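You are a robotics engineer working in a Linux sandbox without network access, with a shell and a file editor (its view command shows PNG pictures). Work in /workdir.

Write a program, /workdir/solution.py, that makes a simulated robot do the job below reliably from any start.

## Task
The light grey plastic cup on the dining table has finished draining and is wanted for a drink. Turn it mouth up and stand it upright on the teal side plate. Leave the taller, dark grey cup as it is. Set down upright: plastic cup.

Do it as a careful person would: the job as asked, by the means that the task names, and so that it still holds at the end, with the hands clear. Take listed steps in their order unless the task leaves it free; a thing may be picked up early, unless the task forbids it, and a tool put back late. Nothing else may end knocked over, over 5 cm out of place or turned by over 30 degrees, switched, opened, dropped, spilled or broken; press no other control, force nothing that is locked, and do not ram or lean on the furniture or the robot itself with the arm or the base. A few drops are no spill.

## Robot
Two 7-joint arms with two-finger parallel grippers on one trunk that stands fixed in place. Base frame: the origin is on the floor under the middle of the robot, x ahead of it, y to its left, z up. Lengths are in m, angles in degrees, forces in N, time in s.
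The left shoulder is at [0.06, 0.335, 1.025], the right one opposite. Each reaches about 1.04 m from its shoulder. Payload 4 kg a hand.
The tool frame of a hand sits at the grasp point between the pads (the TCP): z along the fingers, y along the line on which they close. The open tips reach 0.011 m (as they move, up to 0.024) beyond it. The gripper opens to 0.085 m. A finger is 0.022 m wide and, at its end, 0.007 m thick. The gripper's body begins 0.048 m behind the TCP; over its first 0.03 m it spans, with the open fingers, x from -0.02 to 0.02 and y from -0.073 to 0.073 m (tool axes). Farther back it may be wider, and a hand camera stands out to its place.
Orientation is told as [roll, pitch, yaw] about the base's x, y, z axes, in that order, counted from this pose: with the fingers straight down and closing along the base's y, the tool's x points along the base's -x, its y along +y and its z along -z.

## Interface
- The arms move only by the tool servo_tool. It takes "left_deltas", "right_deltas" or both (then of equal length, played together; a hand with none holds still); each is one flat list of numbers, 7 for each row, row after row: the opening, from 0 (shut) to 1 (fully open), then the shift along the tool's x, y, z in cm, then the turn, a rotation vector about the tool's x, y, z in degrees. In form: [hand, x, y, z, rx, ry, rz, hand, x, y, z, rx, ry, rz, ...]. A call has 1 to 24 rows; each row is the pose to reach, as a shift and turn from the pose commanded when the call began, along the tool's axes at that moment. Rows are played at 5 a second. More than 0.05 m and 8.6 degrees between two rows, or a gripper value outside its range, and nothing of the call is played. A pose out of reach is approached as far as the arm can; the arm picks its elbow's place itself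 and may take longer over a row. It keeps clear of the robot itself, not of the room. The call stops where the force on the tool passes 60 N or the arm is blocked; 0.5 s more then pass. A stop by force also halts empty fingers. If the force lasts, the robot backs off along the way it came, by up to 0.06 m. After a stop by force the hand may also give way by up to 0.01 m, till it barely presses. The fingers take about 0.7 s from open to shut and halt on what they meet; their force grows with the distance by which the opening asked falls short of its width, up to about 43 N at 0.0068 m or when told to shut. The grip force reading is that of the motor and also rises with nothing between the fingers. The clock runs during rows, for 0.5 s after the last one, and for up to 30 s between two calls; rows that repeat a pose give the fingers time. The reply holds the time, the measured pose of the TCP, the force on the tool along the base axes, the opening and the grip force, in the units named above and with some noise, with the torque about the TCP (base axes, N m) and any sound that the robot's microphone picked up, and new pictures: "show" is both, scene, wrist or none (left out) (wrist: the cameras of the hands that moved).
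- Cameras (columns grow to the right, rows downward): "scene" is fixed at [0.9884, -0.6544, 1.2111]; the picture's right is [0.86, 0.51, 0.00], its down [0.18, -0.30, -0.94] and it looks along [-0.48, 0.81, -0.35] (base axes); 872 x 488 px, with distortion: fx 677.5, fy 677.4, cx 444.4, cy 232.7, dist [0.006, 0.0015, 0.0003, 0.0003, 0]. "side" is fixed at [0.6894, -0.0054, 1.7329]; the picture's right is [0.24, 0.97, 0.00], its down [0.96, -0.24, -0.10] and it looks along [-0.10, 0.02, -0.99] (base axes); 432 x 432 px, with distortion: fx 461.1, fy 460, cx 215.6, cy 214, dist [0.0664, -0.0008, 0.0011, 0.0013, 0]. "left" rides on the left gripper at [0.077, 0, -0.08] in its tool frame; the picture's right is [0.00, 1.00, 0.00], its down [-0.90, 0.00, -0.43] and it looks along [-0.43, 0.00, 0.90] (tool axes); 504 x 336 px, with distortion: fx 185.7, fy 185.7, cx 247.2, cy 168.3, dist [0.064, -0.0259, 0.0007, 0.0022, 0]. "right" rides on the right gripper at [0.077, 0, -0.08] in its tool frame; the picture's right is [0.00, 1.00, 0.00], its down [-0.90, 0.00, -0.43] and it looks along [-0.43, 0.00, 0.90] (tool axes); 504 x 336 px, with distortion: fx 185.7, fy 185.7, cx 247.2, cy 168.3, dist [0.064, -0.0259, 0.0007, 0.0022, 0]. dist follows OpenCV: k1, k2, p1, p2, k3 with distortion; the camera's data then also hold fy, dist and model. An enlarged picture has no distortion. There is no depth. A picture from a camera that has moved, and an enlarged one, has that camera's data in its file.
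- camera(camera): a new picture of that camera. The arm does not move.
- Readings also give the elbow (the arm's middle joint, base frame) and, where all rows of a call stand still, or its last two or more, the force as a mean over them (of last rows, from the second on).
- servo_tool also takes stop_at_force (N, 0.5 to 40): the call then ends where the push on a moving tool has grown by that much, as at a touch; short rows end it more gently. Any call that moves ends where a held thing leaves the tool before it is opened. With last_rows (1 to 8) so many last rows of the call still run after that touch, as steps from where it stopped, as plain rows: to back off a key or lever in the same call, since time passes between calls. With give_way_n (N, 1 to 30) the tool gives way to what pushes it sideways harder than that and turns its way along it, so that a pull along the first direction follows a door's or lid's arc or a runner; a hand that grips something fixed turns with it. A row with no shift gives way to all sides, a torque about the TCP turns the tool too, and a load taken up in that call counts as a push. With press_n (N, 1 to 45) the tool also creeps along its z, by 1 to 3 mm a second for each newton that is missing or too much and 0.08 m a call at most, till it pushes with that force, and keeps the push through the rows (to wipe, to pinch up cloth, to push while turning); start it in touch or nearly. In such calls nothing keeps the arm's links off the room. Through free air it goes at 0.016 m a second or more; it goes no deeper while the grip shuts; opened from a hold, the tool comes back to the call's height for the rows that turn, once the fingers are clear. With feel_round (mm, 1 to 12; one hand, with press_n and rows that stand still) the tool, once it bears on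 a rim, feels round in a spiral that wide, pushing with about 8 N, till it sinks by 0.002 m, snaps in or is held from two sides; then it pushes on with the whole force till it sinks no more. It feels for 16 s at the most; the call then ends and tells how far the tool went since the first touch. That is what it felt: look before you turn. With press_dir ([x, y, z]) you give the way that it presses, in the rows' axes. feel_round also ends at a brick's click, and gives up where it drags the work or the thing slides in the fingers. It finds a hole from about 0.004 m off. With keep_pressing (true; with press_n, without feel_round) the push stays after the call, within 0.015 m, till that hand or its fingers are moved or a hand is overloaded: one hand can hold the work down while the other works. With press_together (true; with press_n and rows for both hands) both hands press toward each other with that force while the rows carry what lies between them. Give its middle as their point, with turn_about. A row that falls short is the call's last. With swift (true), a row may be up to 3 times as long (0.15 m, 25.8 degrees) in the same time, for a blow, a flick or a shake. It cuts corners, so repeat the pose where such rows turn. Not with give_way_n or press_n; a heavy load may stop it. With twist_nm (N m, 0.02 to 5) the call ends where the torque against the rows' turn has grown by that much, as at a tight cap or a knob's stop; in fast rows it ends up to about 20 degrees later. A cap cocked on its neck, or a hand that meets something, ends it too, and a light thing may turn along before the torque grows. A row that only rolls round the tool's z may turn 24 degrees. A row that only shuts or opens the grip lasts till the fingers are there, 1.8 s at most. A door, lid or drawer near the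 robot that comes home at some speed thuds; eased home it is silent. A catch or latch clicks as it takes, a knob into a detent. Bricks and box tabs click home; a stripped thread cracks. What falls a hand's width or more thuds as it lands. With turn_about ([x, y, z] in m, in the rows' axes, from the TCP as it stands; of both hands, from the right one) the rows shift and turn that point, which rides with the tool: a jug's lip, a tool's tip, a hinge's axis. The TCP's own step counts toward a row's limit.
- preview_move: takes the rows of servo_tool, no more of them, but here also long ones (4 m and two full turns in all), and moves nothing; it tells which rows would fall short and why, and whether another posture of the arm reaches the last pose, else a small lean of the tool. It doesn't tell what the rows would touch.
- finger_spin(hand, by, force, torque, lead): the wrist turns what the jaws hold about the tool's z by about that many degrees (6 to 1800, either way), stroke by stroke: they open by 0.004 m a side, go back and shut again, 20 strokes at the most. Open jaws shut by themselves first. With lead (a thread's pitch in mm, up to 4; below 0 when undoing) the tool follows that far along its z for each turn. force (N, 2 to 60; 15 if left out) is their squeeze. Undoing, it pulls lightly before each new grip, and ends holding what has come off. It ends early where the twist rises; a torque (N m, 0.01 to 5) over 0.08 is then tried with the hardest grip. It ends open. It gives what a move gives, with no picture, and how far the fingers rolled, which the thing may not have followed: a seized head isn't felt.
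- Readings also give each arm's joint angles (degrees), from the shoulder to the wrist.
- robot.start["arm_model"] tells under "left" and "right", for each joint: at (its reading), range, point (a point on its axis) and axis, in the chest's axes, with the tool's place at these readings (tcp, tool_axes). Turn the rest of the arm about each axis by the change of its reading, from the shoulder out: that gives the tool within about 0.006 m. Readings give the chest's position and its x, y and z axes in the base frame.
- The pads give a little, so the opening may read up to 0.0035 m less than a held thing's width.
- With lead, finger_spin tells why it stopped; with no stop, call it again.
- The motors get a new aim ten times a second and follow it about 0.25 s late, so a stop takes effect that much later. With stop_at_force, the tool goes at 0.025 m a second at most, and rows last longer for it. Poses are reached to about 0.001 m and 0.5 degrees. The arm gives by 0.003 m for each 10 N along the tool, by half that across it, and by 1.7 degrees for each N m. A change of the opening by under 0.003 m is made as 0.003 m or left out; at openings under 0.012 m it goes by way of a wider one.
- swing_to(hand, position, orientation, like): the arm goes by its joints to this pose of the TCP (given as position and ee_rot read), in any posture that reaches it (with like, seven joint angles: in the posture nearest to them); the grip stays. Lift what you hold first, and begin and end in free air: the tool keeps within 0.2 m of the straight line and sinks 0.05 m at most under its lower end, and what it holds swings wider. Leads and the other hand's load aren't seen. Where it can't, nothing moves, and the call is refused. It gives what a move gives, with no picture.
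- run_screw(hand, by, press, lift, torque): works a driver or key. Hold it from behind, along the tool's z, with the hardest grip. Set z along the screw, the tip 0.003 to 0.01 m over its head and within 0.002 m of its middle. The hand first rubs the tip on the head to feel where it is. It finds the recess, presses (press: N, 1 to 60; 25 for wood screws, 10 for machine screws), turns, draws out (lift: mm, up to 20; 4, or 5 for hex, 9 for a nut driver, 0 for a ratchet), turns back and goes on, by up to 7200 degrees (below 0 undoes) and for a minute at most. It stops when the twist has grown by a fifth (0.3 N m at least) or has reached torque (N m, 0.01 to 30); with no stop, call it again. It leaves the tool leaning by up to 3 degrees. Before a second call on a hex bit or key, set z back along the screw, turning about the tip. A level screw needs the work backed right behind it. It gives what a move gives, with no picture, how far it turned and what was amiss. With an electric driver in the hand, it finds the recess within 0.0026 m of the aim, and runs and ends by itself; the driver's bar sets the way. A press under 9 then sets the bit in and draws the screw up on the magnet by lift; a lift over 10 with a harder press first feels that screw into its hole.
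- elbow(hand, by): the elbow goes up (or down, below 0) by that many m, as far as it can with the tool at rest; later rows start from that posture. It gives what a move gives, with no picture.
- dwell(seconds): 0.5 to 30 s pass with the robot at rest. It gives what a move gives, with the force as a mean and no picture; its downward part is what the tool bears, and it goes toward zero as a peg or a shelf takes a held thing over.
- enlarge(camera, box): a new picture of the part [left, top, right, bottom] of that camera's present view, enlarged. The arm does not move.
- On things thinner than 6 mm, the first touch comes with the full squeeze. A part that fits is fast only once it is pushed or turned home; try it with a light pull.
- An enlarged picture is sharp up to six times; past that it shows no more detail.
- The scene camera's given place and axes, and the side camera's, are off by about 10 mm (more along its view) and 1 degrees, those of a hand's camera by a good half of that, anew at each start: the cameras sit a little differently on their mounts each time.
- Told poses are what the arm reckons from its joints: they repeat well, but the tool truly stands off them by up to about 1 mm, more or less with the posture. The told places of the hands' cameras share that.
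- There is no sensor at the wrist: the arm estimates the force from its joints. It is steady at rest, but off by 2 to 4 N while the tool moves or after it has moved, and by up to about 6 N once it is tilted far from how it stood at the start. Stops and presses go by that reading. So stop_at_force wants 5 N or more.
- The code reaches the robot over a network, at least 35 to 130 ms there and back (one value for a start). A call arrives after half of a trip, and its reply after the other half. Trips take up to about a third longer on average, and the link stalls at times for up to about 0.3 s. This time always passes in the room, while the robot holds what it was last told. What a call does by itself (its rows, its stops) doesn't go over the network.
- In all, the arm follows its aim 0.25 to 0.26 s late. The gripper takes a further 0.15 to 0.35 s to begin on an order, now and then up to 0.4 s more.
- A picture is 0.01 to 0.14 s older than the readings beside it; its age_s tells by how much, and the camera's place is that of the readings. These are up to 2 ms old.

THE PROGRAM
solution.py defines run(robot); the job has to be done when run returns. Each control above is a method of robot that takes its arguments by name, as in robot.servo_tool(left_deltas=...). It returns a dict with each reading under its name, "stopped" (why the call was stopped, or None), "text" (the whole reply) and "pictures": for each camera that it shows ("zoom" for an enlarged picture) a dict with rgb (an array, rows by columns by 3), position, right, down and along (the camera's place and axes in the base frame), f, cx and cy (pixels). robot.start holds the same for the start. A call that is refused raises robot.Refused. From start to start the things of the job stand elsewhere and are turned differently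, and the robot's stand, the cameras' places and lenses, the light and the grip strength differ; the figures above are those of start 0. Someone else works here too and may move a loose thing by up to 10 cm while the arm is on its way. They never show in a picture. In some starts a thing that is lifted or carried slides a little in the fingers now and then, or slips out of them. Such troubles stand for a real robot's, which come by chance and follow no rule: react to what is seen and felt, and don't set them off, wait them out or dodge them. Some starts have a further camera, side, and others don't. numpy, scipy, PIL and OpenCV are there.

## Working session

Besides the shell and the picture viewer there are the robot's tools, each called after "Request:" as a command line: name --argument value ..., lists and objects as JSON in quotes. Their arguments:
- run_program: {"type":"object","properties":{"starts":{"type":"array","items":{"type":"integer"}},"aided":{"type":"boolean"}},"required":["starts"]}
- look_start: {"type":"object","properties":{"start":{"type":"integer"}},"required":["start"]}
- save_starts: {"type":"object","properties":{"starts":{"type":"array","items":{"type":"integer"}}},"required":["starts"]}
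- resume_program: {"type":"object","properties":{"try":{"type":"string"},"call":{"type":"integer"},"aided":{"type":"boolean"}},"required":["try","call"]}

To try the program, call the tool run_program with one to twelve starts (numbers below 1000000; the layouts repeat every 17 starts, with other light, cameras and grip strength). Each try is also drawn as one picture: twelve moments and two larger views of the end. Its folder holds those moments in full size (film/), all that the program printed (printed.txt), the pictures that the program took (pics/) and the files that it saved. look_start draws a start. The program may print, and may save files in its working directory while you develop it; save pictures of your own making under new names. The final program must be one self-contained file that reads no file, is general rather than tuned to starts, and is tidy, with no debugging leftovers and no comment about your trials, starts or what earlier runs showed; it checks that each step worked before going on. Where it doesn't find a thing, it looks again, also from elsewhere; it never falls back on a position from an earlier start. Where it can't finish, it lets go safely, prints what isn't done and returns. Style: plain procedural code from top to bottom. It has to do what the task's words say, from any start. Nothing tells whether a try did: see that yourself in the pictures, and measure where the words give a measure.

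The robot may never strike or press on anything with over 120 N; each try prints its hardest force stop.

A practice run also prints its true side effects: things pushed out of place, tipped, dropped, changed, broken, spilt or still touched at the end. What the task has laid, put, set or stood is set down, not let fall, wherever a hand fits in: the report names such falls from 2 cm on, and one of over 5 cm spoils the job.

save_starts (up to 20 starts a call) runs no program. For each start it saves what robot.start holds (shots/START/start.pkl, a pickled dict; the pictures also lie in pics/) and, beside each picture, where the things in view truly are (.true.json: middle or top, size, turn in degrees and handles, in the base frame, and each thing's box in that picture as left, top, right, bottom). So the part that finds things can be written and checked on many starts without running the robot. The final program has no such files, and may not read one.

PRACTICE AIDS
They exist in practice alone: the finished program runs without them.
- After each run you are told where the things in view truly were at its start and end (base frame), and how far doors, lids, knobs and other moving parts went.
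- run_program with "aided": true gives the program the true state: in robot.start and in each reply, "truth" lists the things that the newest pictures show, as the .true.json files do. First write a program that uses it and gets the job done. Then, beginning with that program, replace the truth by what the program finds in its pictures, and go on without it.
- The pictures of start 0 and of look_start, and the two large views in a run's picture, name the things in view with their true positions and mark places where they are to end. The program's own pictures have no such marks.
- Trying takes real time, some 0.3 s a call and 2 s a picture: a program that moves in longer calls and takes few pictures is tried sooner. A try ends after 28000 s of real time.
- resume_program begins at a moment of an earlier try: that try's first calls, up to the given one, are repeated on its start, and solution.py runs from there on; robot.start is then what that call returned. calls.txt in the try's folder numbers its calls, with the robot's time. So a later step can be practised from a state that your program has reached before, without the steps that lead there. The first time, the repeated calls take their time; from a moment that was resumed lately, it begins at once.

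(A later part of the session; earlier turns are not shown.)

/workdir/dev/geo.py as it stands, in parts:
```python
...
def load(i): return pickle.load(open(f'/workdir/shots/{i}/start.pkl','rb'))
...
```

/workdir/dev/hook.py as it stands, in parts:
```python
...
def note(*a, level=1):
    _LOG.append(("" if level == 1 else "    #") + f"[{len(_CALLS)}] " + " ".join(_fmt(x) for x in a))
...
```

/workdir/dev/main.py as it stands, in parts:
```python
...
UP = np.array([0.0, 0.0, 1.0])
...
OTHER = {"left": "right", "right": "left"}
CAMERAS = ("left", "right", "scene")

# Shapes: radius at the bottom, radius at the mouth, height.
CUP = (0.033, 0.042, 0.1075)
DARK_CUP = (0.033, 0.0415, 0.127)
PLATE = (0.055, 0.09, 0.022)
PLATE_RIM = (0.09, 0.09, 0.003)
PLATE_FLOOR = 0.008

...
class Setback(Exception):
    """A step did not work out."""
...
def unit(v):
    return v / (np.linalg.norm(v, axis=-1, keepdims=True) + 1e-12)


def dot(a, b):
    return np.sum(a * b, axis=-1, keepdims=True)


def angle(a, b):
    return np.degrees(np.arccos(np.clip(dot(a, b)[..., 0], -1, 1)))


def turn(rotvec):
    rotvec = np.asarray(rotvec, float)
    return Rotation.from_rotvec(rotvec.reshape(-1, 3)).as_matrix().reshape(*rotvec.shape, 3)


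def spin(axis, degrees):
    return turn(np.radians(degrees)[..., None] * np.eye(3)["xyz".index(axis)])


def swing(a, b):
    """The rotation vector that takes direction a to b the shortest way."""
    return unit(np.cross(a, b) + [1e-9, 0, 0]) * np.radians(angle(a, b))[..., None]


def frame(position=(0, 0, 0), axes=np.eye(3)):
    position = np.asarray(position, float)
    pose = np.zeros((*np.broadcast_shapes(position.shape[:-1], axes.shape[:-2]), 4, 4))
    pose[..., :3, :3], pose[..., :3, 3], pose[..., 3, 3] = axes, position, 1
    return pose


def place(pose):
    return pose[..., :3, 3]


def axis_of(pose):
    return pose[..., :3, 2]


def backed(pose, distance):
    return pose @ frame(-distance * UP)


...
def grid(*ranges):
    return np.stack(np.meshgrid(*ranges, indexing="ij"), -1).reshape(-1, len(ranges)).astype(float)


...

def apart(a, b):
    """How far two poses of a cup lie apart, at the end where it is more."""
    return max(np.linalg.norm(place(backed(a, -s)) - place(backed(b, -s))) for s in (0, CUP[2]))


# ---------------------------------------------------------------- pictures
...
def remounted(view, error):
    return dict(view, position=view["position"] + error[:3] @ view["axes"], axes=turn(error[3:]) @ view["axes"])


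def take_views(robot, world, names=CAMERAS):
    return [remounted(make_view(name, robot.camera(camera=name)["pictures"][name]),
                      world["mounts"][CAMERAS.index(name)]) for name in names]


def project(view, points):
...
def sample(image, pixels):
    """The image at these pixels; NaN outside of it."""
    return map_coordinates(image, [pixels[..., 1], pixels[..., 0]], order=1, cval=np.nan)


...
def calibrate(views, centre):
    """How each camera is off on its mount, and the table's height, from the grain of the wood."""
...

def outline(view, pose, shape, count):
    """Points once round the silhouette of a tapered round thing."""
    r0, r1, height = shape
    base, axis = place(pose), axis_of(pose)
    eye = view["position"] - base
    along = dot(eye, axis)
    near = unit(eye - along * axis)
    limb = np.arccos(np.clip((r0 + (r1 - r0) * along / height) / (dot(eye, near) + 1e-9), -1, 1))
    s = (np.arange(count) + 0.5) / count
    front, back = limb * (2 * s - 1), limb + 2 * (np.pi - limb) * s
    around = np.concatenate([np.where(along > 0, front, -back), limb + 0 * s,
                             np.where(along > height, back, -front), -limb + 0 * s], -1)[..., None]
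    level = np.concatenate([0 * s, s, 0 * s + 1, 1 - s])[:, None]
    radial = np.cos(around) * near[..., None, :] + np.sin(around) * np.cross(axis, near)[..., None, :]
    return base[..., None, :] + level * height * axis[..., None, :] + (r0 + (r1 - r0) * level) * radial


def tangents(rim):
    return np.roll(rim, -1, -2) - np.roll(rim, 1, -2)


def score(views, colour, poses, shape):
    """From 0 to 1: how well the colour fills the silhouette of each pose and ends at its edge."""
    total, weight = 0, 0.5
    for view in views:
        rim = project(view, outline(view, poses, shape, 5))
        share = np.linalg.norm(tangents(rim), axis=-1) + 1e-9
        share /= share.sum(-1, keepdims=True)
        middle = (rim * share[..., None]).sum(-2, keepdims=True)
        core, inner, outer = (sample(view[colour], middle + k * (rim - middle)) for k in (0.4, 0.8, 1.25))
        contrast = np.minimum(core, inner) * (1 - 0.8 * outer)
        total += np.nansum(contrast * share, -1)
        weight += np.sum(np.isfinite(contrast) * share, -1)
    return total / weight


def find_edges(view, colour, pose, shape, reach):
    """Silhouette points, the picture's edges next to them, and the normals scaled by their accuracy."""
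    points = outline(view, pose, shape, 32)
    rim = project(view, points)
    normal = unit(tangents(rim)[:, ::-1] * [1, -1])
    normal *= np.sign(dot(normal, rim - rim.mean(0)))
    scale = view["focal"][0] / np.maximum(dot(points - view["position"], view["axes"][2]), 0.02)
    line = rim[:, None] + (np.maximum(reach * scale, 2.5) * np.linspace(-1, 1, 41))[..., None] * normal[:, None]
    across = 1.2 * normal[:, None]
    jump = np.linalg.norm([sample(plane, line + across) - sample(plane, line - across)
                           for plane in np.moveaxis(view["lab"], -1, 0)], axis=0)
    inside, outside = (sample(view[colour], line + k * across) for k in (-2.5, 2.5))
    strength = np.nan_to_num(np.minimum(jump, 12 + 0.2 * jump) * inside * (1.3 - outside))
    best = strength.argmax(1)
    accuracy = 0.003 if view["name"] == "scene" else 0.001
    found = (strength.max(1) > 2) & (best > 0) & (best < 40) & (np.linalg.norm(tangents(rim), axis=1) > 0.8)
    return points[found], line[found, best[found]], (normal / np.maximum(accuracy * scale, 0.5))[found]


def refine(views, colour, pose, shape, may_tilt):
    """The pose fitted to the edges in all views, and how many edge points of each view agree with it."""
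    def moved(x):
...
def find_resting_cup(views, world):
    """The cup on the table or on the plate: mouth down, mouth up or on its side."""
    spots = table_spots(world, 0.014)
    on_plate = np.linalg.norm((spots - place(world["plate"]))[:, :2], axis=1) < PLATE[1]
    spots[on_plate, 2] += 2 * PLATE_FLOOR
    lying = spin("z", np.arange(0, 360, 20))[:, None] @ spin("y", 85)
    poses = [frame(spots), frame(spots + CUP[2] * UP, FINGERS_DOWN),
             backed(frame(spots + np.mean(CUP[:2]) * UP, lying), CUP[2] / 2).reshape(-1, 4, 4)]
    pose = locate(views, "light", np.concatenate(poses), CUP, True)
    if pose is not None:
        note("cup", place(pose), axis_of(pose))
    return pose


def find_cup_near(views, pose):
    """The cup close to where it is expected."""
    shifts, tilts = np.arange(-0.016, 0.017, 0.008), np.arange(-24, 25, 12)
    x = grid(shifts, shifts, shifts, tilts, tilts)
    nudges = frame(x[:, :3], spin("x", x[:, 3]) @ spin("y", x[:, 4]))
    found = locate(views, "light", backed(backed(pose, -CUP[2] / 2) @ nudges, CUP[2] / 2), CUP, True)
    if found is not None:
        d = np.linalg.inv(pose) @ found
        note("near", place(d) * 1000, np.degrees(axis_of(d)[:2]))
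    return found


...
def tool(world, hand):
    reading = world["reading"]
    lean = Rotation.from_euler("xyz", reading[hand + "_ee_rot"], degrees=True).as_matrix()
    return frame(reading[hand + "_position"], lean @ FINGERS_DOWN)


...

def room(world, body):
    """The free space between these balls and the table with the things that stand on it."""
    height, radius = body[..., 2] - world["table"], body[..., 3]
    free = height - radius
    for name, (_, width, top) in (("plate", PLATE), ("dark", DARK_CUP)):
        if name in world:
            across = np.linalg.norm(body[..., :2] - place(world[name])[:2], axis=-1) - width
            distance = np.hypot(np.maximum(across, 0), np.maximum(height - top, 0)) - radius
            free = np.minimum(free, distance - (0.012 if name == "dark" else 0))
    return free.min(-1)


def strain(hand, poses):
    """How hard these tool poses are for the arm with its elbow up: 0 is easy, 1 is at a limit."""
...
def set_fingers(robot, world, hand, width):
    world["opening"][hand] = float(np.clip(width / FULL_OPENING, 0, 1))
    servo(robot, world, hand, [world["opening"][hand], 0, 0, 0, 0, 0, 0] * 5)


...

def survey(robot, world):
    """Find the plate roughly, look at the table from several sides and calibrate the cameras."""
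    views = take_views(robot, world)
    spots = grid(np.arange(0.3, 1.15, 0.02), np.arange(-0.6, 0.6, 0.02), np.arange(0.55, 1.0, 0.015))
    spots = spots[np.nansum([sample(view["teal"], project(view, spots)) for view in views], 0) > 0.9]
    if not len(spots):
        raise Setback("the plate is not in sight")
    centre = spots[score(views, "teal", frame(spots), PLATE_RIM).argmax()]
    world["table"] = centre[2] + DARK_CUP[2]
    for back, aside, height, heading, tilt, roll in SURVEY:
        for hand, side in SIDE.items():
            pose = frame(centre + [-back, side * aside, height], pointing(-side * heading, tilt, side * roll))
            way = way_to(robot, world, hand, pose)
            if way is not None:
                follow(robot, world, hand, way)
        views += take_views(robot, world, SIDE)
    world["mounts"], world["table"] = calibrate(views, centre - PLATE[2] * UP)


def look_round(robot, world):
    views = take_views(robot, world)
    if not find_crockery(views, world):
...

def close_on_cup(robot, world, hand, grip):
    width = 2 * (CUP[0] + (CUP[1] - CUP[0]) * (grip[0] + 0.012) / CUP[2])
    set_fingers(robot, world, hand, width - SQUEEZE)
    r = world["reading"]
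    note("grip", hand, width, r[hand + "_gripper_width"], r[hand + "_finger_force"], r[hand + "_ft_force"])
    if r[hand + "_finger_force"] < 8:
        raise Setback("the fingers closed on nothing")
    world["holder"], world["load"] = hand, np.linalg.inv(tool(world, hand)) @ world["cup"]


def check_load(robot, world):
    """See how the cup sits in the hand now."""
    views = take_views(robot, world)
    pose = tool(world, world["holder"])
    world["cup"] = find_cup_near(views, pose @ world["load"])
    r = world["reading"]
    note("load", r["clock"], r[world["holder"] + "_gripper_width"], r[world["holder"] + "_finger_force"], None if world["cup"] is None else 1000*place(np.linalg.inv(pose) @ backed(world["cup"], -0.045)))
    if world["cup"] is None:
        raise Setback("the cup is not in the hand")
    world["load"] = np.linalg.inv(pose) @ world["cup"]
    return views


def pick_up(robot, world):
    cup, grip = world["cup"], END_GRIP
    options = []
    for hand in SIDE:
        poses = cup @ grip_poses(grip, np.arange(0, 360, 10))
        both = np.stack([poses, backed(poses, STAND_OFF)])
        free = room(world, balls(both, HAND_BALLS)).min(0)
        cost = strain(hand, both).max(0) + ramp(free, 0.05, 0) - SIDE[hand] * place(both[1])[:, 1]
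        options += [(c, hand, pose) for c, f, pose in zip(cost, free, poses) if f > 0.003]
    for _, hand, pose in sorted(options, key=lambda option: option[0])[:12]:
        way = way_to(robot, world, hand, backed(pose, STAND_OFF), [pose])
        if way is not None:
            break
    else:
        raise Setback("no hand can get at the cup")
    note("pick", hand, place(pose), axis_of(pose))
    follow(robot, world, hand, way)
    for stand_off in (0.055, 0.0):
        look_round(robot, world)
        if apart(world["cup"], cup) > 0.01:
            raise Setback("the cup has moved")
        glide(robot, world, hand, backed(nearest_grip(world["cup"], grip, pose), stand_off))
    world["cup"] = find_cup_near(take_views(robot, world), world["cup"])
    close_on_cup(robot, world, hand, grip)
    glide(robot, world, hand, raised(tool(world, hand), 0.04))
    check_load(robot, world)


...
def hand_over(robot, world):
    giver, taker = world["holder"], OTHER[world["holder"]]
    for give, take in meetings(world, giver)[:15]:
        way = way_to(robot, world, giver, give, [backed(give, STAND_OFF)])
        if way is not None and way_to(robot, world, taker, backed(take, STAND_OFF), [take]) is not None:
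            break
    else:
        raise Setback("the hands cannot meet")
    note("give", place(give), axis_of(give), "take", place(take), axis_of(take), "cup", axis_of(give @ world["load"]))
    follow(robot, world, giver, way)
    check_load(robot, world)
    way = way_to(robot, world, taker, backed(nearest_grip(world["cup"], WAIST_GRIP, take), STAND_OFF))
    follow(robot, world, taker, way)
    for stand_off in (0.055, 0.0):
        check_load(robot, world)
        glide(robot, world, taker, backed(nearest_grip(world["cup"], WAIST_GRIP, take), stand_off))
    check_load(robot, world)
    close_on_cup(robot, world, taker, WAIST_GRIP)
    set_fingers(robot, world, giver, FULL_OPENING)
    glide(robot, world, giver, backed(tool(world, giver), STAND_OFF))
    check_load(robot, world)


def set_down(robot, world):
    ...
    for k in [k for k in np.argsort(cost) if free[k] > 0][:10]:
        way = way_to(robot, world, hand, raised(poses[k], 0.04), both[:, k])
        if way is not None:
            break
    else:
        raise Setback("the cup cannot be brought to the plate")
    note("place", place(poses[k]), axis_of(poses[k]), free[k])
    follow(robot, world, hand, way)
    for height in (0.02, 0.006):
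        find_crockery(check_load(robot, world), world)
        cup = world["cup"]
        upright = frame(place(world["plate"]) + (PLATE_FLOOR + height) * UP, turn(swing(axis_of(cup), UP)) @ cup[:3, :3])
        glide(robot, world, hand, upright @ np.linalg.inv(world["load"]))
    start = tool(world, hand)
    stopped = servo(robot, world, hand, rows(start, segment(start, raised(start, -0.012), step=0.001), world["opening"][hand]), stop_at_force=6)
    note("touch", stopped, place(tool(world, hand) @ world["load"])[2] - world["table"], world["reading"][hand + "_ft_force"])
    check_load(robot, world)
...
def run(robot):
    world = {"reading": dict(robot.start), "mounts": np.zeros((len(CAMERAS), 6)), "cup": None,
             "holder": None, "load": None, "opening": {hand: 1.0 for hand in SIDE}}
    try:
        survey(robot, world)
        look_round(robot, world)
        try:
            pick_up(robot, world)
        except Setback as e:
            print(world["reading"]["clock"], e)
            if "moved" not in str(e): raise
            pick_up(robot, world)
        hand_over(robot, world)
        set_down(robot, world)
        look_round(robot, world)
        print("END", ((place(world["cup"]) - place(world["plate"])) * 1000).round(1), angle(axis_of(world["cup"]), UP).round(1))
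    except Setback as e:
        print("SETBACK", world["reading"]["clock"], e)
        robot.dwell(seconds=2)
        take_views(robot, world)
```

View /workdir/dev/t.png

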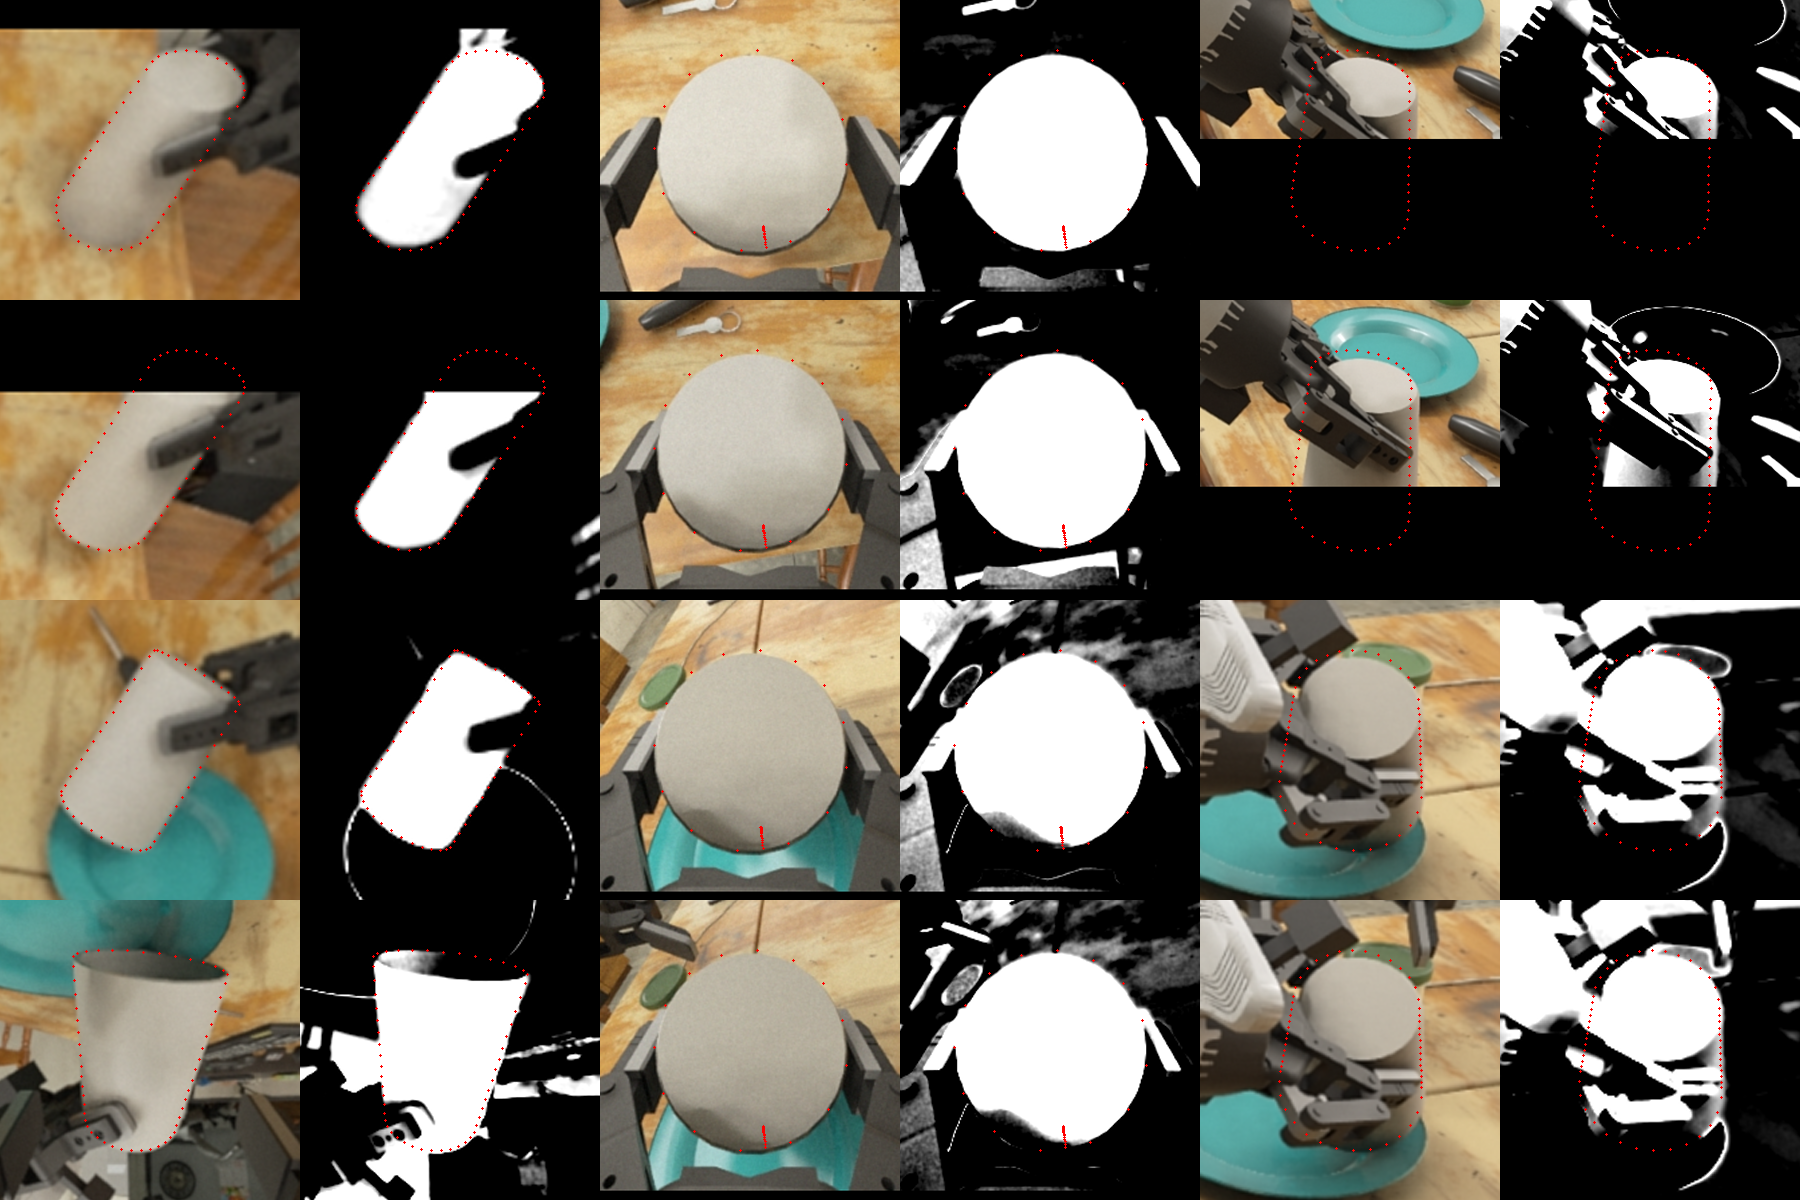

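```bash
cd /workdir; cat > dev/ed.py <<'E'
import re
s=open('/workdir/dev/main.py').read()
def rep(a,b):
    global s
    assert s.count(a)==1,(s.count(a),a)
    s=s.replace(a,b)
def fn(name,new):
    global s
    m=re.search(r'^def '+name+r'\(.*?(?=^def |^# ------|\Z)',s,re.S|re.M)
    assert m,name
    s=s[:m.start()]+(new.strip('\n')+'\n\n\n' if new.strip() else '')+s[m.end():]
def save():
    t=s.rstrip('\n')+'\n'
    open('/workdir/dev/main.py','w').write(t)
    open('/workdir/solution.py','w').write(t+open('/workdir/dev/hook.py').read())
    compile(t,'main','exec')
E
cd dev; python3 - <<'E'
from ed import *
rep("PLATE_FLOOR = 0.008","PLATE_FLOOR = 0.005\nCLUTTER_HEIGHT = 0.065")
fn('outline','''
def outline(view, pose, shape, count):
    """Points once round the silhouette of a tapered round thing."""
    r0, r1, height = shape
    base, axis = place(pose), axis_of(pose)
    eye = view["position"] - base
    along = dot(eye, axis)
    near = unit(eye - along * axis)
    steep = (r0 + (r1 - r0) * along / height) / (dot(eye, near) + 1e-9)
    limb = np.arccos(np.clip(steep, -1, 1))
    s = (np.arange(count) + 0.5) / count
    front, back = limb * (2 * s - 1), limb + 2 * (np.pi - limb) * s
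    around = np.concatenate([np.where(along > 0, front, -back), limb + 0 * s,
                             np.where(along > height, back, -front), -limb + 0 * s], -1)[..., None]
    # Seen end on, a single rim is the whole silhouette.
    level = np.where(np.abs(steep) < 1, np.concatenate([0 * s, s, 0 * s + 1, 1 - s]), along * steep > 0)[..., None]
    radial = np.cos(around) * near[..., None, :] + np.sin(around) * np.cross(axis, near)[..., None, :]
    return base[..., None, :] + level * height * axis[..., None, :] + (r0 + (r1 - r0) * level) * radial
''')
rep("outline(view, poses, shape, 5)","outline(view, poses, shape, 7)")
fn('find_edges','''
def find_edges(view, colour, pose, shape, reach):
    """Silhouette points, the picture's edges next to them, and the normals scaled by their accuracy."""
    points = outline(view, pose, shape, 200)
    length = np.cumsum(np.linalg.norm(tangents(project(view, points)), axis=1))
    points = points[np.searchsorted(length, length[-1] * np.arange(EDGE_POINTS) / EDGE_POINTS)]
    rim = project(view, points)
    normal = unit(tangents(rim)[:, ::-1] * [1, -1])
    normal *= np.sign(dot(normal, rim - rim.mean(0)))
    scale = view["focal"][0] / np.maximum(dot(points - view["position"], view["axes"][2]), 0.02)
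    line = rim[:, None] + (np.maximum(reach * scale, 2.5) * np.linspace(-1, 1, 41))[..., None] * normal[:, None]
    across = 1.2 * normal[:, None]
    jump = np.linalg.norm([sample(plane, line + across) - sample(plane, line - across)
                           for plane in np.moveaxis(view["lab"], -1, 0)], axis=0)
    inside, outside = (sample(view[colour], line + k * across) for k in (-2.5, 2.5))
    strength = np.nan_to_num(np.minimum(jump, 12 + 0.2 * jump) * inside * (1.3 - outside))
    best = strength.argmax(1)
    found = (strength.max(1) > 2) & (best > 0) & (best < 40)
    accuracy = np.maximum((0.003 if view["name"] == "scene" else 0.0012) * scale, 0.6)
    return points[found], line[found, best[found]], (normal / accuracy)[found]
''')
rep('CAMERAS = ("left", "right", "scene")\n','CAMERAS = ("left", "right", "scene")\nEDGE_POINTS = 90\n')
fn('refine','''
def refine(views, colour, pose, shape, axes, free):
    """The pose fitted to the edges in all views, and the share of its outline that each view bears out.

    At first it shifts along and turns about only those of the axes that are marked as free.
    """
    def change(x):
        shift, lean = axes @ (x * mask).reshape(2, 3, 1)
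        middle = place(backed(pose, -shape[2] / 2))
        return frame(middle + shift[:, 0], turn(lean[:, 0])) @ frame(-middle)

    def gaps(x):
        moved = change(x)
        return [dot(project(view, points @ moved[:3, :3].T + place(moved)) - edge, normal)[:, 0]
                for view, (points, edge, normal) in zip(views, edges)]

    for reach, mask in ((0.012, free), (0.007, free), (0.006, 1), (0.004, 1), (0.003, 1)):
        edges = [find_edges(view, colour, pose, shape, reach + 0.004 * (view["name"] == "scene")) for view in views]
        x = least_squares(lambda x: np.concatenate([*gaps(x), x / np.repeat([0.002, 0.02], 3)]),
                          np.zeros(6), loss="soft_l1" if mask is free else "cauchy", x_scale=0.01, ftol=1e-4).x
        borne_out = [np.sum(np.abs(gap) < 1.3) / EDGE_POINTS for gap in gaps(x)]
        pose = change(x) @ pose
    return pose, borne_out
''')
fn('locate','''
def locate(views, colour, poses, shape, axes=np.eye(3), free=(1, 1, 1, 0, 0, 1), expected=None):
    """The best of the candidate poses, fitted; None unless two views bear it out."""
    middles = place(backed(poses, -shape[2] / 2))
    poses = poses[np.nansum([sample(view[colour], project(view, middles)) for view in views], 0) > 0.9]
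    scores = score(views, colour, poses, shape)
    starts = [] if expected is None else [expected]
    while len(starts) < 4 and len(poses) and scores.max() > 0.2:
        starts.append(poses[scores.argmax()])
        distinct = apart(poses, starts[-1]) > 0.025
        poses, scores = poses[distinct], scores[distinct]
    best, best_merit = None, 0.2
    for start in starts:
        pose, borne_out = refine(views, colour, start, shape, axes, free)
        merit = score(views, colour, pose, shape) * sum(borne_out) * (1.1 if start is expected else 1)
        note("   cand", colour, place(pose), axis_of(pose), score(views, colour, pose, shape), borne_out, merit, level=2)
        if sorted(borne_out)[-2] > 0.15 and merit > best_merit:
            best, best_merit = pose, merit
    return best
''')
fn('apart','''
def apart(a, b):
    """How far two poses of a cup lie apart, at the end where it is more."""
    return np.max([np.linalg.norm(place(backed(a, -s)) - place(backed(b, -s)), axis=-1) for s in (0, CUP[2])], 0)
''')
rep('np.concatenate(poses), CUP, True)','np.concatenate(poses), CUP)')
fn('find_cup_near','''
def find_held_cup(views, grip_pose, load):
    """The cup between the pads, where it may have slid along them and swivelled about their axis."""
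    middle = place(backed(load, -CUP[2] / 2)) * [1, 0, 1]
    square = turn(swing(axis_of(load), unit(axis_of(load) * [1, 0, 1]))) @ load[:3, :3]
    expected = grip_pose @ backed(frame(middle, square), CUP[2] / 2)
    x = grid(np.arange(-0.03, 0.031, 0.005), [0], np.arange(-0.03, 0.031, 0.005), np.arange(-48, 49, 6))
    poses = grip_pose @ backed(frame(middle + x[:, :3], spin("y", x[:, 3]) @ square), CUP[2] / 2)
    found = locate(views, "light", poses, CUP, grip_pose[:3, :3], (1, 0, 1, 0, 1, 0), expected)
    return found


def find_clutter(views, world):
    """Other things that stand on the table, as (place, radius, height)."""
    step, count = 0.01, 90
    span = (np.arange(count) - count / 2) * step
    spots = place(world["plate"]) + grid(span, span, [CLUTTER_HEIGHT - 0.015])
    clear = np.array([sample(view["wood"] + view["teal"], project(view, spots)) for view in views])
    filled = np.nansum(clear, 0) <= 0.35 * np.isfinite(clear).sum(0)
    filled &= np.linalg.norm((spots - place(world["cup"]))[:, :2], axis=1) > 0.07
    number, labels = cv2.connectedComponents(filled.reshape(count, count).astype(np.uint8))
    islands = [spots[labels.ravel() == k] for k in range(1, number)]
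    return [(island.mean(0), np.linalg.norm(island - island.mean(0), axis=1).max() + step, CLUTTER_HEIGHT)
            for island in islands if 6 < len(island) < 150]
''')
fn('room','''
def room(world, body):
    """The free space between these balls and the table with the things that stand on it."""
    posts = list(world["clutter"])
    for name, (_, width, top), margin in (("plate", PLATE, 0), ("dark", DARK_CUP, 0.01)):
        if name in world:
            posts.append((place(world[name]), width + margin, top + margin))
    free = height = body[..., 2] - world["table"]
    for spot, width, top in posts:
        across = np.linalg.norm(body[..., :2] - spot[:2], axis=-1) - width
        free = np.minimum(free, np.hypot(np.maximum(across, 0), np.maximum(height - top, 0)))
    return (free - body[..., 3]).min(-1)
''')
rep('''    world["mounts"], world["table"] = calibrate(views, centre - PLATE[2] * UP)
''','''    world["mounts"], world["table"] = calibrate(views, centre - PLATE[2] * UP)
    look_round(robot, world)
    world["clutter"] = find_clutter([remounted(view, world["mounts"][CAMERAS.index(view["name"])]) for view in views], world)
    note("clutter", world["clutter"])
''')
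rep('''        survey(robot, world)
        look_round(robot, world)
''','''        survey(robot, world)
''')
rep('"cup": None,','"cup": None, "clutter": [],')
fn('close_on_cup','''
def close_on_cup(robot, world, hand, grip):
    for width in (0.07, 0.066):
        set_fingers(robot, world, hand, width)
        r = world["reading"]
        note("grip", hand, width, r[hand + "_gripper_width"], r[hand + "_finger_force"], r[hand + "_ft_force"])
        if r[hand + "_finger_force"] > 14:
            break
    else:
        raise Setback("the fingers closed on nothing")
    world["holder"], world["load"] = hand, np.linalg.inv(tool(world, hand)) @ world["cup"]
''')
fn('check_load','''
def check_load(robot, world):
    """See how the cup sits in the hand now."""
    views = take_views(robot, world)
    pose = tool(world, world["holder"])
    world["cup"] = find_held_cup(views, pose, world["load"])
    r = world["reading"]
    if world["cup"] is None:
        note("load lost", r["clock"], r[world["holder"] + "_gripper_width"], r[world["holder"] + "_finger_force"])
        raise Setback("the cup is not in the hand")
    world["load"] = L = np.linalg.inv(pose) @ world["cup"]
    note("load", world["holder"], r["clock"], r[world["holder"] + "_gripper_width"], r[world["holder"] + "_finger_force"], 1000 * place(backed(L, -0.045)), angle(axis_of(L), UP), np.degrees(axis_of(L)[1]))
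    return views
''')
rep('''    world["cup"] = find_cup_near(take_views(robot, world), world["cup"])
''','')
rep('''    check_load(robot, world)
    close_on_cup(robot, world, taker''','''    close_on_cup(robot, world, taker''')
rep("for height in (0.02, 0.006):","for height in (0.02, 0.005):")
save()
E
cat > lg.sh <<'E'
#!/bin/bash
for r in "$@"; do for d in /workdir/runs/$r; do echo "== $(basename $d)"; grep -v "#" $d/log.txt | cut -c1-${W:-170}; done; done
E
chmod +x lg.sh
```

```text
(no output)
```

Request:
run_program --starts '[0,1,2,3,4,5,6,7]'

```text
start 0: the program ran to its end; ended at 98 s after 100 calls; force stops 0; side effects: none; picture: runs/011_start0/film.png
truly, at the start (base frame, m): 
truly, at the end (base frame, m): plastic cup middle [0.784, 0.049, 0.819], turned 131.0 degrees; side plate middle [0.785, 0.049, 0.771], turned 135.0 degrees; lid middle [0.805, 0.228, 0.816], turned 135.0 degrees; tall plastic cup middle [0.628, -0.051, 0.824], turned 135.0 degrees; modelling clay tub middle [0.805, 0.228, 0.789], turned 135.0 degrees; charging cable middle [0.72, 0.258, 0.74]; bottle cap middle [0.521, 0.006, 0.767], turned 135.0 degrees; door key middle [0.922, -0.085, 0.762], turned 145.0 degrees; screwdriver middle [0.954, -0.054, 0.771], turned -97.0 degrees
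truly, parts that move: keyboard delete key slides from 0 (shut) to 2 (open) mm: -0 at the start, -0 to -0 on the way, -0 at the end; keyboard zero key slides from 0 (shut) to 2 (open) mm: -0 at the start, -0 to -0 on the way, -0 at the end; keyboard nine key slides from 0 (shut) to 2 (open) mm: -0 at the start, -0 to -0 on the way, -0 at the end; keyboard p key slides from 0 (shut) to 2 (open) mm: -0 at the start, -0 to -0 on the way, -0 at the end; keyboard o key slides from 0 (shut) to 2 (open) mm: -0 at the start, -0 to -0 on the way, -0 at the end; keyboard enter key slides from 0 (shut) to 2 (open) mm: -0 at the start, -0 to -0 on the way, -0 at the end; keyboard colon key slides from 0 (shut) to 2 (open) mm: -0 at the start, -0 to -0 on the way, -0 at the end; keyboard shift key slides from 0 (shut) to 2 (open) mm: -0 at the start, -0 to -0 on the way, -0 at the end
SETBACK 95.1 the plate is not in sight

start 1: the program ran to its end; ended at 95 s after 100 calls; force stops 0; side effects: none; picture: runs/011_start1/film.png
truly, at the start (base frame, m): 
truly, at the end (base frame, m): plastic cup middle [0.714, 0.12, 0.819], turned 124.0 degrees; side plate middle [0.714, 0.12, 0.771], turned 135.0 degrees; lid middle [0.735, 0.299, 0.816], turned 135.0 degrees; tall plastic cup middle [0.557, 0.02, 0.824], turned 135.0 degrees; modelling clay tub middle [0.735, 0.299, 0.789], turned 135.0 degrees; charging cable middle [0.65, 0.328, 0.74]; bottle cap middle [0.45, 0.077, 0.767], turned 135.0 degrees; door key middle [0.852, -0.015, 0.762], turned 145.0 degrees; screwdriver middle [0.883, 0.016, 0.771], turned -97.0 degrees
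truly, parts that move: keyboard zero key slides from 0 (shut) to 2 (open) mm: -0 at the start, -0 to -0 on the way, -0 at the end; keyboard nine key slides from 0 (shut) to 2 (open) mm: -0 at the start, -0 to -0 on the way, -0 at the end; keyboard delete key slides from 0 (shut) to 2 (open) mm: -0 at the start, -0 to -0 on the way, -0 at the end; keyboard eight key slides from 0 (shut) to 2 (open) mm: -0 at the start, -0 to -0 on the way, -0 at the end; keyboard seven key slides from 0 (shut) to 2 (open) mm: -0 at the start, -0 to -0 on the way, -0 at the end; keyboard p key slides from 0 (shut) to 2 (open) mm: -0 at the start, -0 to -0 on the way, -0 at the end; keyboard six key slides from 0 (shut) to 2 (open) mm: -0 at the start, -0 to -0 on the way, -0 at the end; keyboard o key slides from 0 (shut) to 2 (open) mm: -0 at the start, -0 to -0 on the way, -0 at the end
32.0 the cup has moved
END [ 1.1 -0.4  6.5] 0.8

start 2: the program ran to its end; ended at 105 s after 100 calls; force stops 0; side effects: none; picture: runs/011_start2/film.png
truly, at the start (base frame, m): 
truly, at the end (base frame, m): plastic cup middle [0.748, 0.015, 0.819], turned 130.0 degrees; side plate middle [0.75, 0.014, 0.771], turned 135.0 degrees; lid middle [0.77, 0.193, 0.816], turned 135.0 degrees; tall plastic cup middle [0.592, -0.086, 0.824], turned 135.0 degrees; modelling clay tub middle [0.77, 0.193, 0.789], turned 135.0 degrees; charging cable middle [0.685, 0.222, 0.74]; bottle cap middle [0.485, -0.029, 0.767], turned 135.0 degrees; door key middle [0.887, -0.121, 0.762], turned 145.0 degrees; screwdriver middle [0.919, -0.09, 0.771], turned -97.0 degrees
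truly, parts that move: keyboard delete key slides from 0 (shut) to 2 (open) mm: -0 at the start, -0 to -0 on the way, -0 at the end; keyboard zero key slides from 0 (shut) to 2 (open) mm: -0 at the start, -0 to -0 on the way, -0 at the end; keyboard nine key slides from 0 (shut) to 2 (open) mm: -0 at the start, -0 to -0 on the way, -0 at the end; keyboard p key slides from 0 (shut) to 2 (open) mm: -0 at the start, -0 to -0 on the way, -0 at the end; keyboard o key slides from 0 (shut) to 2 (open) mm: -0 at the start, -0 to -0 on the way, -0 at the end; keyboard enter key slides from 0 (shut) to 2 (open) mm: -0 at the start, -0 to -0 on the way, -0 at the end; keyboard colon key slides from 0 (shut) to 2 (open) mm: -0 at the start, -0 to -0 on the way, -0 at the end; keyboard shift key slides from 0 (shut) to 2 (open) mm: -0 at the start, -0 to -0 on the way, -0 at the end
SETBACK 100.6 the plate is not in sight

start 3: the program ran to its end; ended at 100 s after 96 calls; force stops 0; side effects: none; picture: runs/011_start3/film.png
truly, at the start (base frame, m): 
truly, at the end (base frame, m): plastic cup middle [0.785, 0.12, 0.819], turned 121.0 degrees; side plate middle [0.785, 0.12, 0.771], turned 135.0 degrees; lid middle [0.805, 0.299, 0.816], turned 135.0 degrees; tall plastic cup middle [0.628, 0.02, 0.824], turned 135.0 degrees; modelling clay tub middle [0.805, 0.299, 0.789], turned 135.0 degrees; charging cable middle [0.72, 0.328, 0.74]; bottle cap middle [0.521, 0.077, 0.767], turned 135.0 degrees; door key middle [0.922, -0.015, 0.762], turned 145.0 degrees; screwdriver middle [0.954, 0.016, 0.771], turned -97.0 degrees
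truly, parts that move: keyboard delete key slides from 0 (shut) to 2 (open) mm: -0 at the start, -0 to -0 on the way, -0 at the end; keyboard zero key slides from 0 (shut) to 2 (open) mm: -0 at the start, -0 to -0 on the way, -0 at the end; keyboard nine key slides from 0 (shut) to 2 (open) mm: -0 at the start, -0 to -0 on the way, -0 at the end; keyboard eight key slides from 0 (shut) to 2 (open) mm: -0 at the start, -0 to -0 on the way, -0 at the end; keyboard p key slides from 0 (shut) to 2 (open) mm: -0 at the start, -0 to -0 on the way, -0 at the end; keyboard o key slides from 0 (shut) to 2 (open) mm: -0 at the start, -0 to -0 on the way, -0 at the end; keyboard seven key slides from 0 (shut) to 2 (open) mm: -0 at the start, -0 to -0 on the way, -0 at the end; keyboard enter key slides from 0 (shut) to 2 (open) mm: -0 at the start, -0 to -0 on the way, -0 at the end
END [ 0.6 -0.4  5.5] 0.3

start 4: the program ran to its end; ended at 101 s after 96 calls; force stops 0; side effects: none; picture: runs/011_start4/film.png
truly, at the start (base frame, m): 
truly, at the end (base frame, m): plastic cup middle [0.749, 0.084, 0.819], turned 140.0 degrees; side plate middle [0.75, 0.085, 0.771], turned 135.0 degrees; tall plastic cup middle [0.592, -0.015, 0.824], turned 135.0 degrees; lid middle [0.77, 0.264, 0.816], turned 135.0 degrees; charging cable middle [0.685, 0.293, 0.74]; modelling clay tub middle [0.77, 0.264, 0.789], turned 135.0 degrees; bottle cap middle [0.485, 0.042, 0.767], turned 135.0 degrees; door key middle [0.887, -0.05, 0.762], turned 145.0 degrees; screwdriver middle [0.919, -0.019, 0.771], turned -97.0 degrees
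truly, parts that move: keyboard delete key slides from 0 (shut) to 2 (open) mm: -0 at the start, -0 to -0 on the way, -0 at the end; keyboard zero key slides from 0 (shut) to 2 (open) mm: -0 at the start, -0 to -0 on the way, -0 at the end; keyboard nine key slides from 0 (shut) to 2 (open) mm: -0 at the start, -0 to -0 on the way, -0 at the end; keyboard eight key slides from 0 (shut) to 2 (open) mm: -0 at the start, -0 to -0 on the way, -0 at the end; keyboard p key slides from 0 (shut) to 2 (open) mm: -0 at the start, -0 to -0 on the way, -0 at the end; keyboard o key slides from 0 (shut) to 2 (open) mm: -0 at the start, -0 to -0 on the way, -0 at the end; keyboard seven key slides from 0 (shut) to 2 (open) mm: -0 at the start, -0 to -0 on the way, -0 at the end; keyboard enter key slides from 0 (shut) to 2 (open) mm: -0 at the start, -0 to -0 on the way, -0 at the end
END [-0.1 -1.   5.9] 0.6

start 5: the program ran to its end; ended at 96 s after 95 calls; force stops 0; side effects: none; picture: runs/011_start5/film.png
truly, at the start (base frame, m): 
truly, at the end (base frame, m): plastic cup middle [0.785, 0.048, 0.819], turned 116.0 degrees; side plate middle [0.785, 0.049, 0.771], turned 135.0 degrees; lid middle [0.805, 0.228, 0.816], turned 135.0 degrees; tall plastic cup middle [0.628, -0.051, 0.824], turned 135.0 degrees; modelling clay tub middle [0.805, 0.228, 0.789], turned 135.0 degrees; charging cable middle [0.72, 0.258, 0.74]; bottle cap middle [0.521, 0.006, 0.767], turned 135.0 degrees; door key middle [0.922, -0.085, 0.762], turned 145.0 degrees; screwdriver middle [0.954, -0.054, 0.771], turned -97.0 degrees
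truly, parts that move: keyboard delete key slides from 0 (shut) to 2 (open) mm: -0 at the start, -0 to -0 on the way, -0 at the end; keyboard zero key slides from 0 (shut) to 2 (open) mm: -0 at the start, -0 to -0 on the way, -0 at the end; keyboard nine key slides from 0 (shut) to 2 (open) mm: -0 at the start, -0 to -0 on the way, -0 at the end; keyboard eight key slides from 0 (shut) to 2 (open) mm: -0 at the start, -0 to -0 on the way, -0 at the end; keyboard p key slides from 0 (shut) to 2 (open) mm: -0 at the start, -0 to -0 on the way, -0 at the end; keyboard o key slides from 0 (shut) to 2 (open) mm: -0 at the start, -0 to -0 on the way, -0 at the end; keyboard seven key slides from 0 (shut) to 2 (open) mm: -0 at the start, -0 to -0 on the way, -0 at the end; keyboard enter key slides from 0 (shut) to 2 (open) mm: -0 at the start, -0 to -0 on the way, -0 at the end
END [ 0.8 -1.9  6.4] 0.9

start 6: the program ran to its end; ended at 99 s after 95 calls; force stops 0; side effects: none; picture: runs/011_start6/film.png
truly, at the start (base frame, m): 
truly, at the end (base frame, m): plastic cup middle [0.715, 0.12, 0.819], turned 157.0 degrees; side plate middle [0.714, 0.12, 0.771], turned 135.0 degrees; lid middle [0.735, 0.299, 0.816], turned 135.0 degrees; tall plastic cup middle [0.557, 0.02, 0.824], turned 135.0 degrees; modelling clay tub middle [0.735, 0.299, 0.789], turned 135.0 degrees; charging cable middle [0.65, 0.328, 0.74]; bottle cap middle [0.45, 0.077, 0.767], turned 135.0 degrees; door key middle [0.852, -0.015, 0.762], turned 145.0 degrees; screwdriver middle [0.883, 0.016, 0.771], turned -97.0 degrees
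truly, parts that move: keyboard delete key slides from 0 (shut) to 2 (open) mm: -0 at the start, -0 to -0 on the way, -0 at the end; keyboard zero key slides from 0 (shut) to 2 (open) mm: -0 at the start, -0 to -0 on the way, -0 at the end; keyboard nine key slides from 0 (shut) to 2 (open) mm: -0 at the start, -0 to -0 on the way, -0 at the end; keyboard p key slides from 0 (shut) to 2 (open) mm: -0 at the start, -0 to -0 on the way, -0 at the end; keyboard o key slides from 0 (shut) to 2 (open) mm: -0 at the start, -0 to -0 on the way, -0 at the end; keyboard enter key slides from 0 (shut) to 2 (open) mm: -0 at the start, -0 to -0 on the way, -0 at the end; keyboard colon key slides from 0 (shut) to 2 (open) mm: -0 at the start, -0 to -0 on the way, -0 at the end; keyboard shift key slides from 0 (shut) to 2 (open) mm: -0 at the start, -0 to -0 on the way, -0 at the end
END [ 1.5 -0.6  6.8] 0.7

start 7: the program ran to its end; ended at 93 s after 96 calls; force stops 0; side effects: none; picture: runs/011_start7/film.png
truly, at the start (base frame, m): 
truly, at the end (base frame, m): plastic cup middle [0.749, 0.014, 0.819], turned 141.0 degrees; side plate middle [0.75, 0.014, 0.771], turned 135.0 degrees; lid middle [0.77, 0.193, 0.816], turned 135.0 degrees; tall plastic cup middle [0.592, -0.086, 0.824], turned 135.0 degrees; modelling clay tub middle [0.77, 0.193, 0.789], turned 135.0 degrees; charging cable middle [0.685, 0.222, 0.74]; bottle cap middle [0.485, -0.029, 0.767], turned 135.0 degrees; door key middle [0.887, -0.121, 0.762], turned 145.0 degrees; screwdriver middle [0.919, -0.09, 0.771], turned -97.0 degrees
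truly, parts that move: keyboard delete key slides from 0 (shut) to 2 (open) mm: -0 at the start, -0 to -0 on the way, -0 at the end; keyboard zero key slides from 0 (shut) to 2 (open) mm: -0 at the start, -0 to -0 on the way, -0 at the end; keyboard nine key slides from 0 (shut) to 2 (open) mm: -0 at the start, -0 to -0 on the way, -0 at the end; keyboard eight key slides from 0 (shut) to 2 (open) mm: -0 at the start, -0 to -0 on the way, -0 at the end; keyboard p key slides from 0 (shut) to 2 (open) mm: -0 at the start, -0 to -0 on the way, -0 at the end; keyboard o key slides from 0 (shut) to 2 (open) mm: -0 at the start, -0 to -0 on the way, -0 at the end; keyboard seven key slides from 0 (shut) to 2 (open) mm: -0 at the start, -0 to -0 on the way, -0 at the end; keyboard enter key slides from 0 (shut) to 2 (open) mm: -0 at the start, -0 to -0 on the way, -0 at the end
END [0.3 0.1 6.1] 0.5
```

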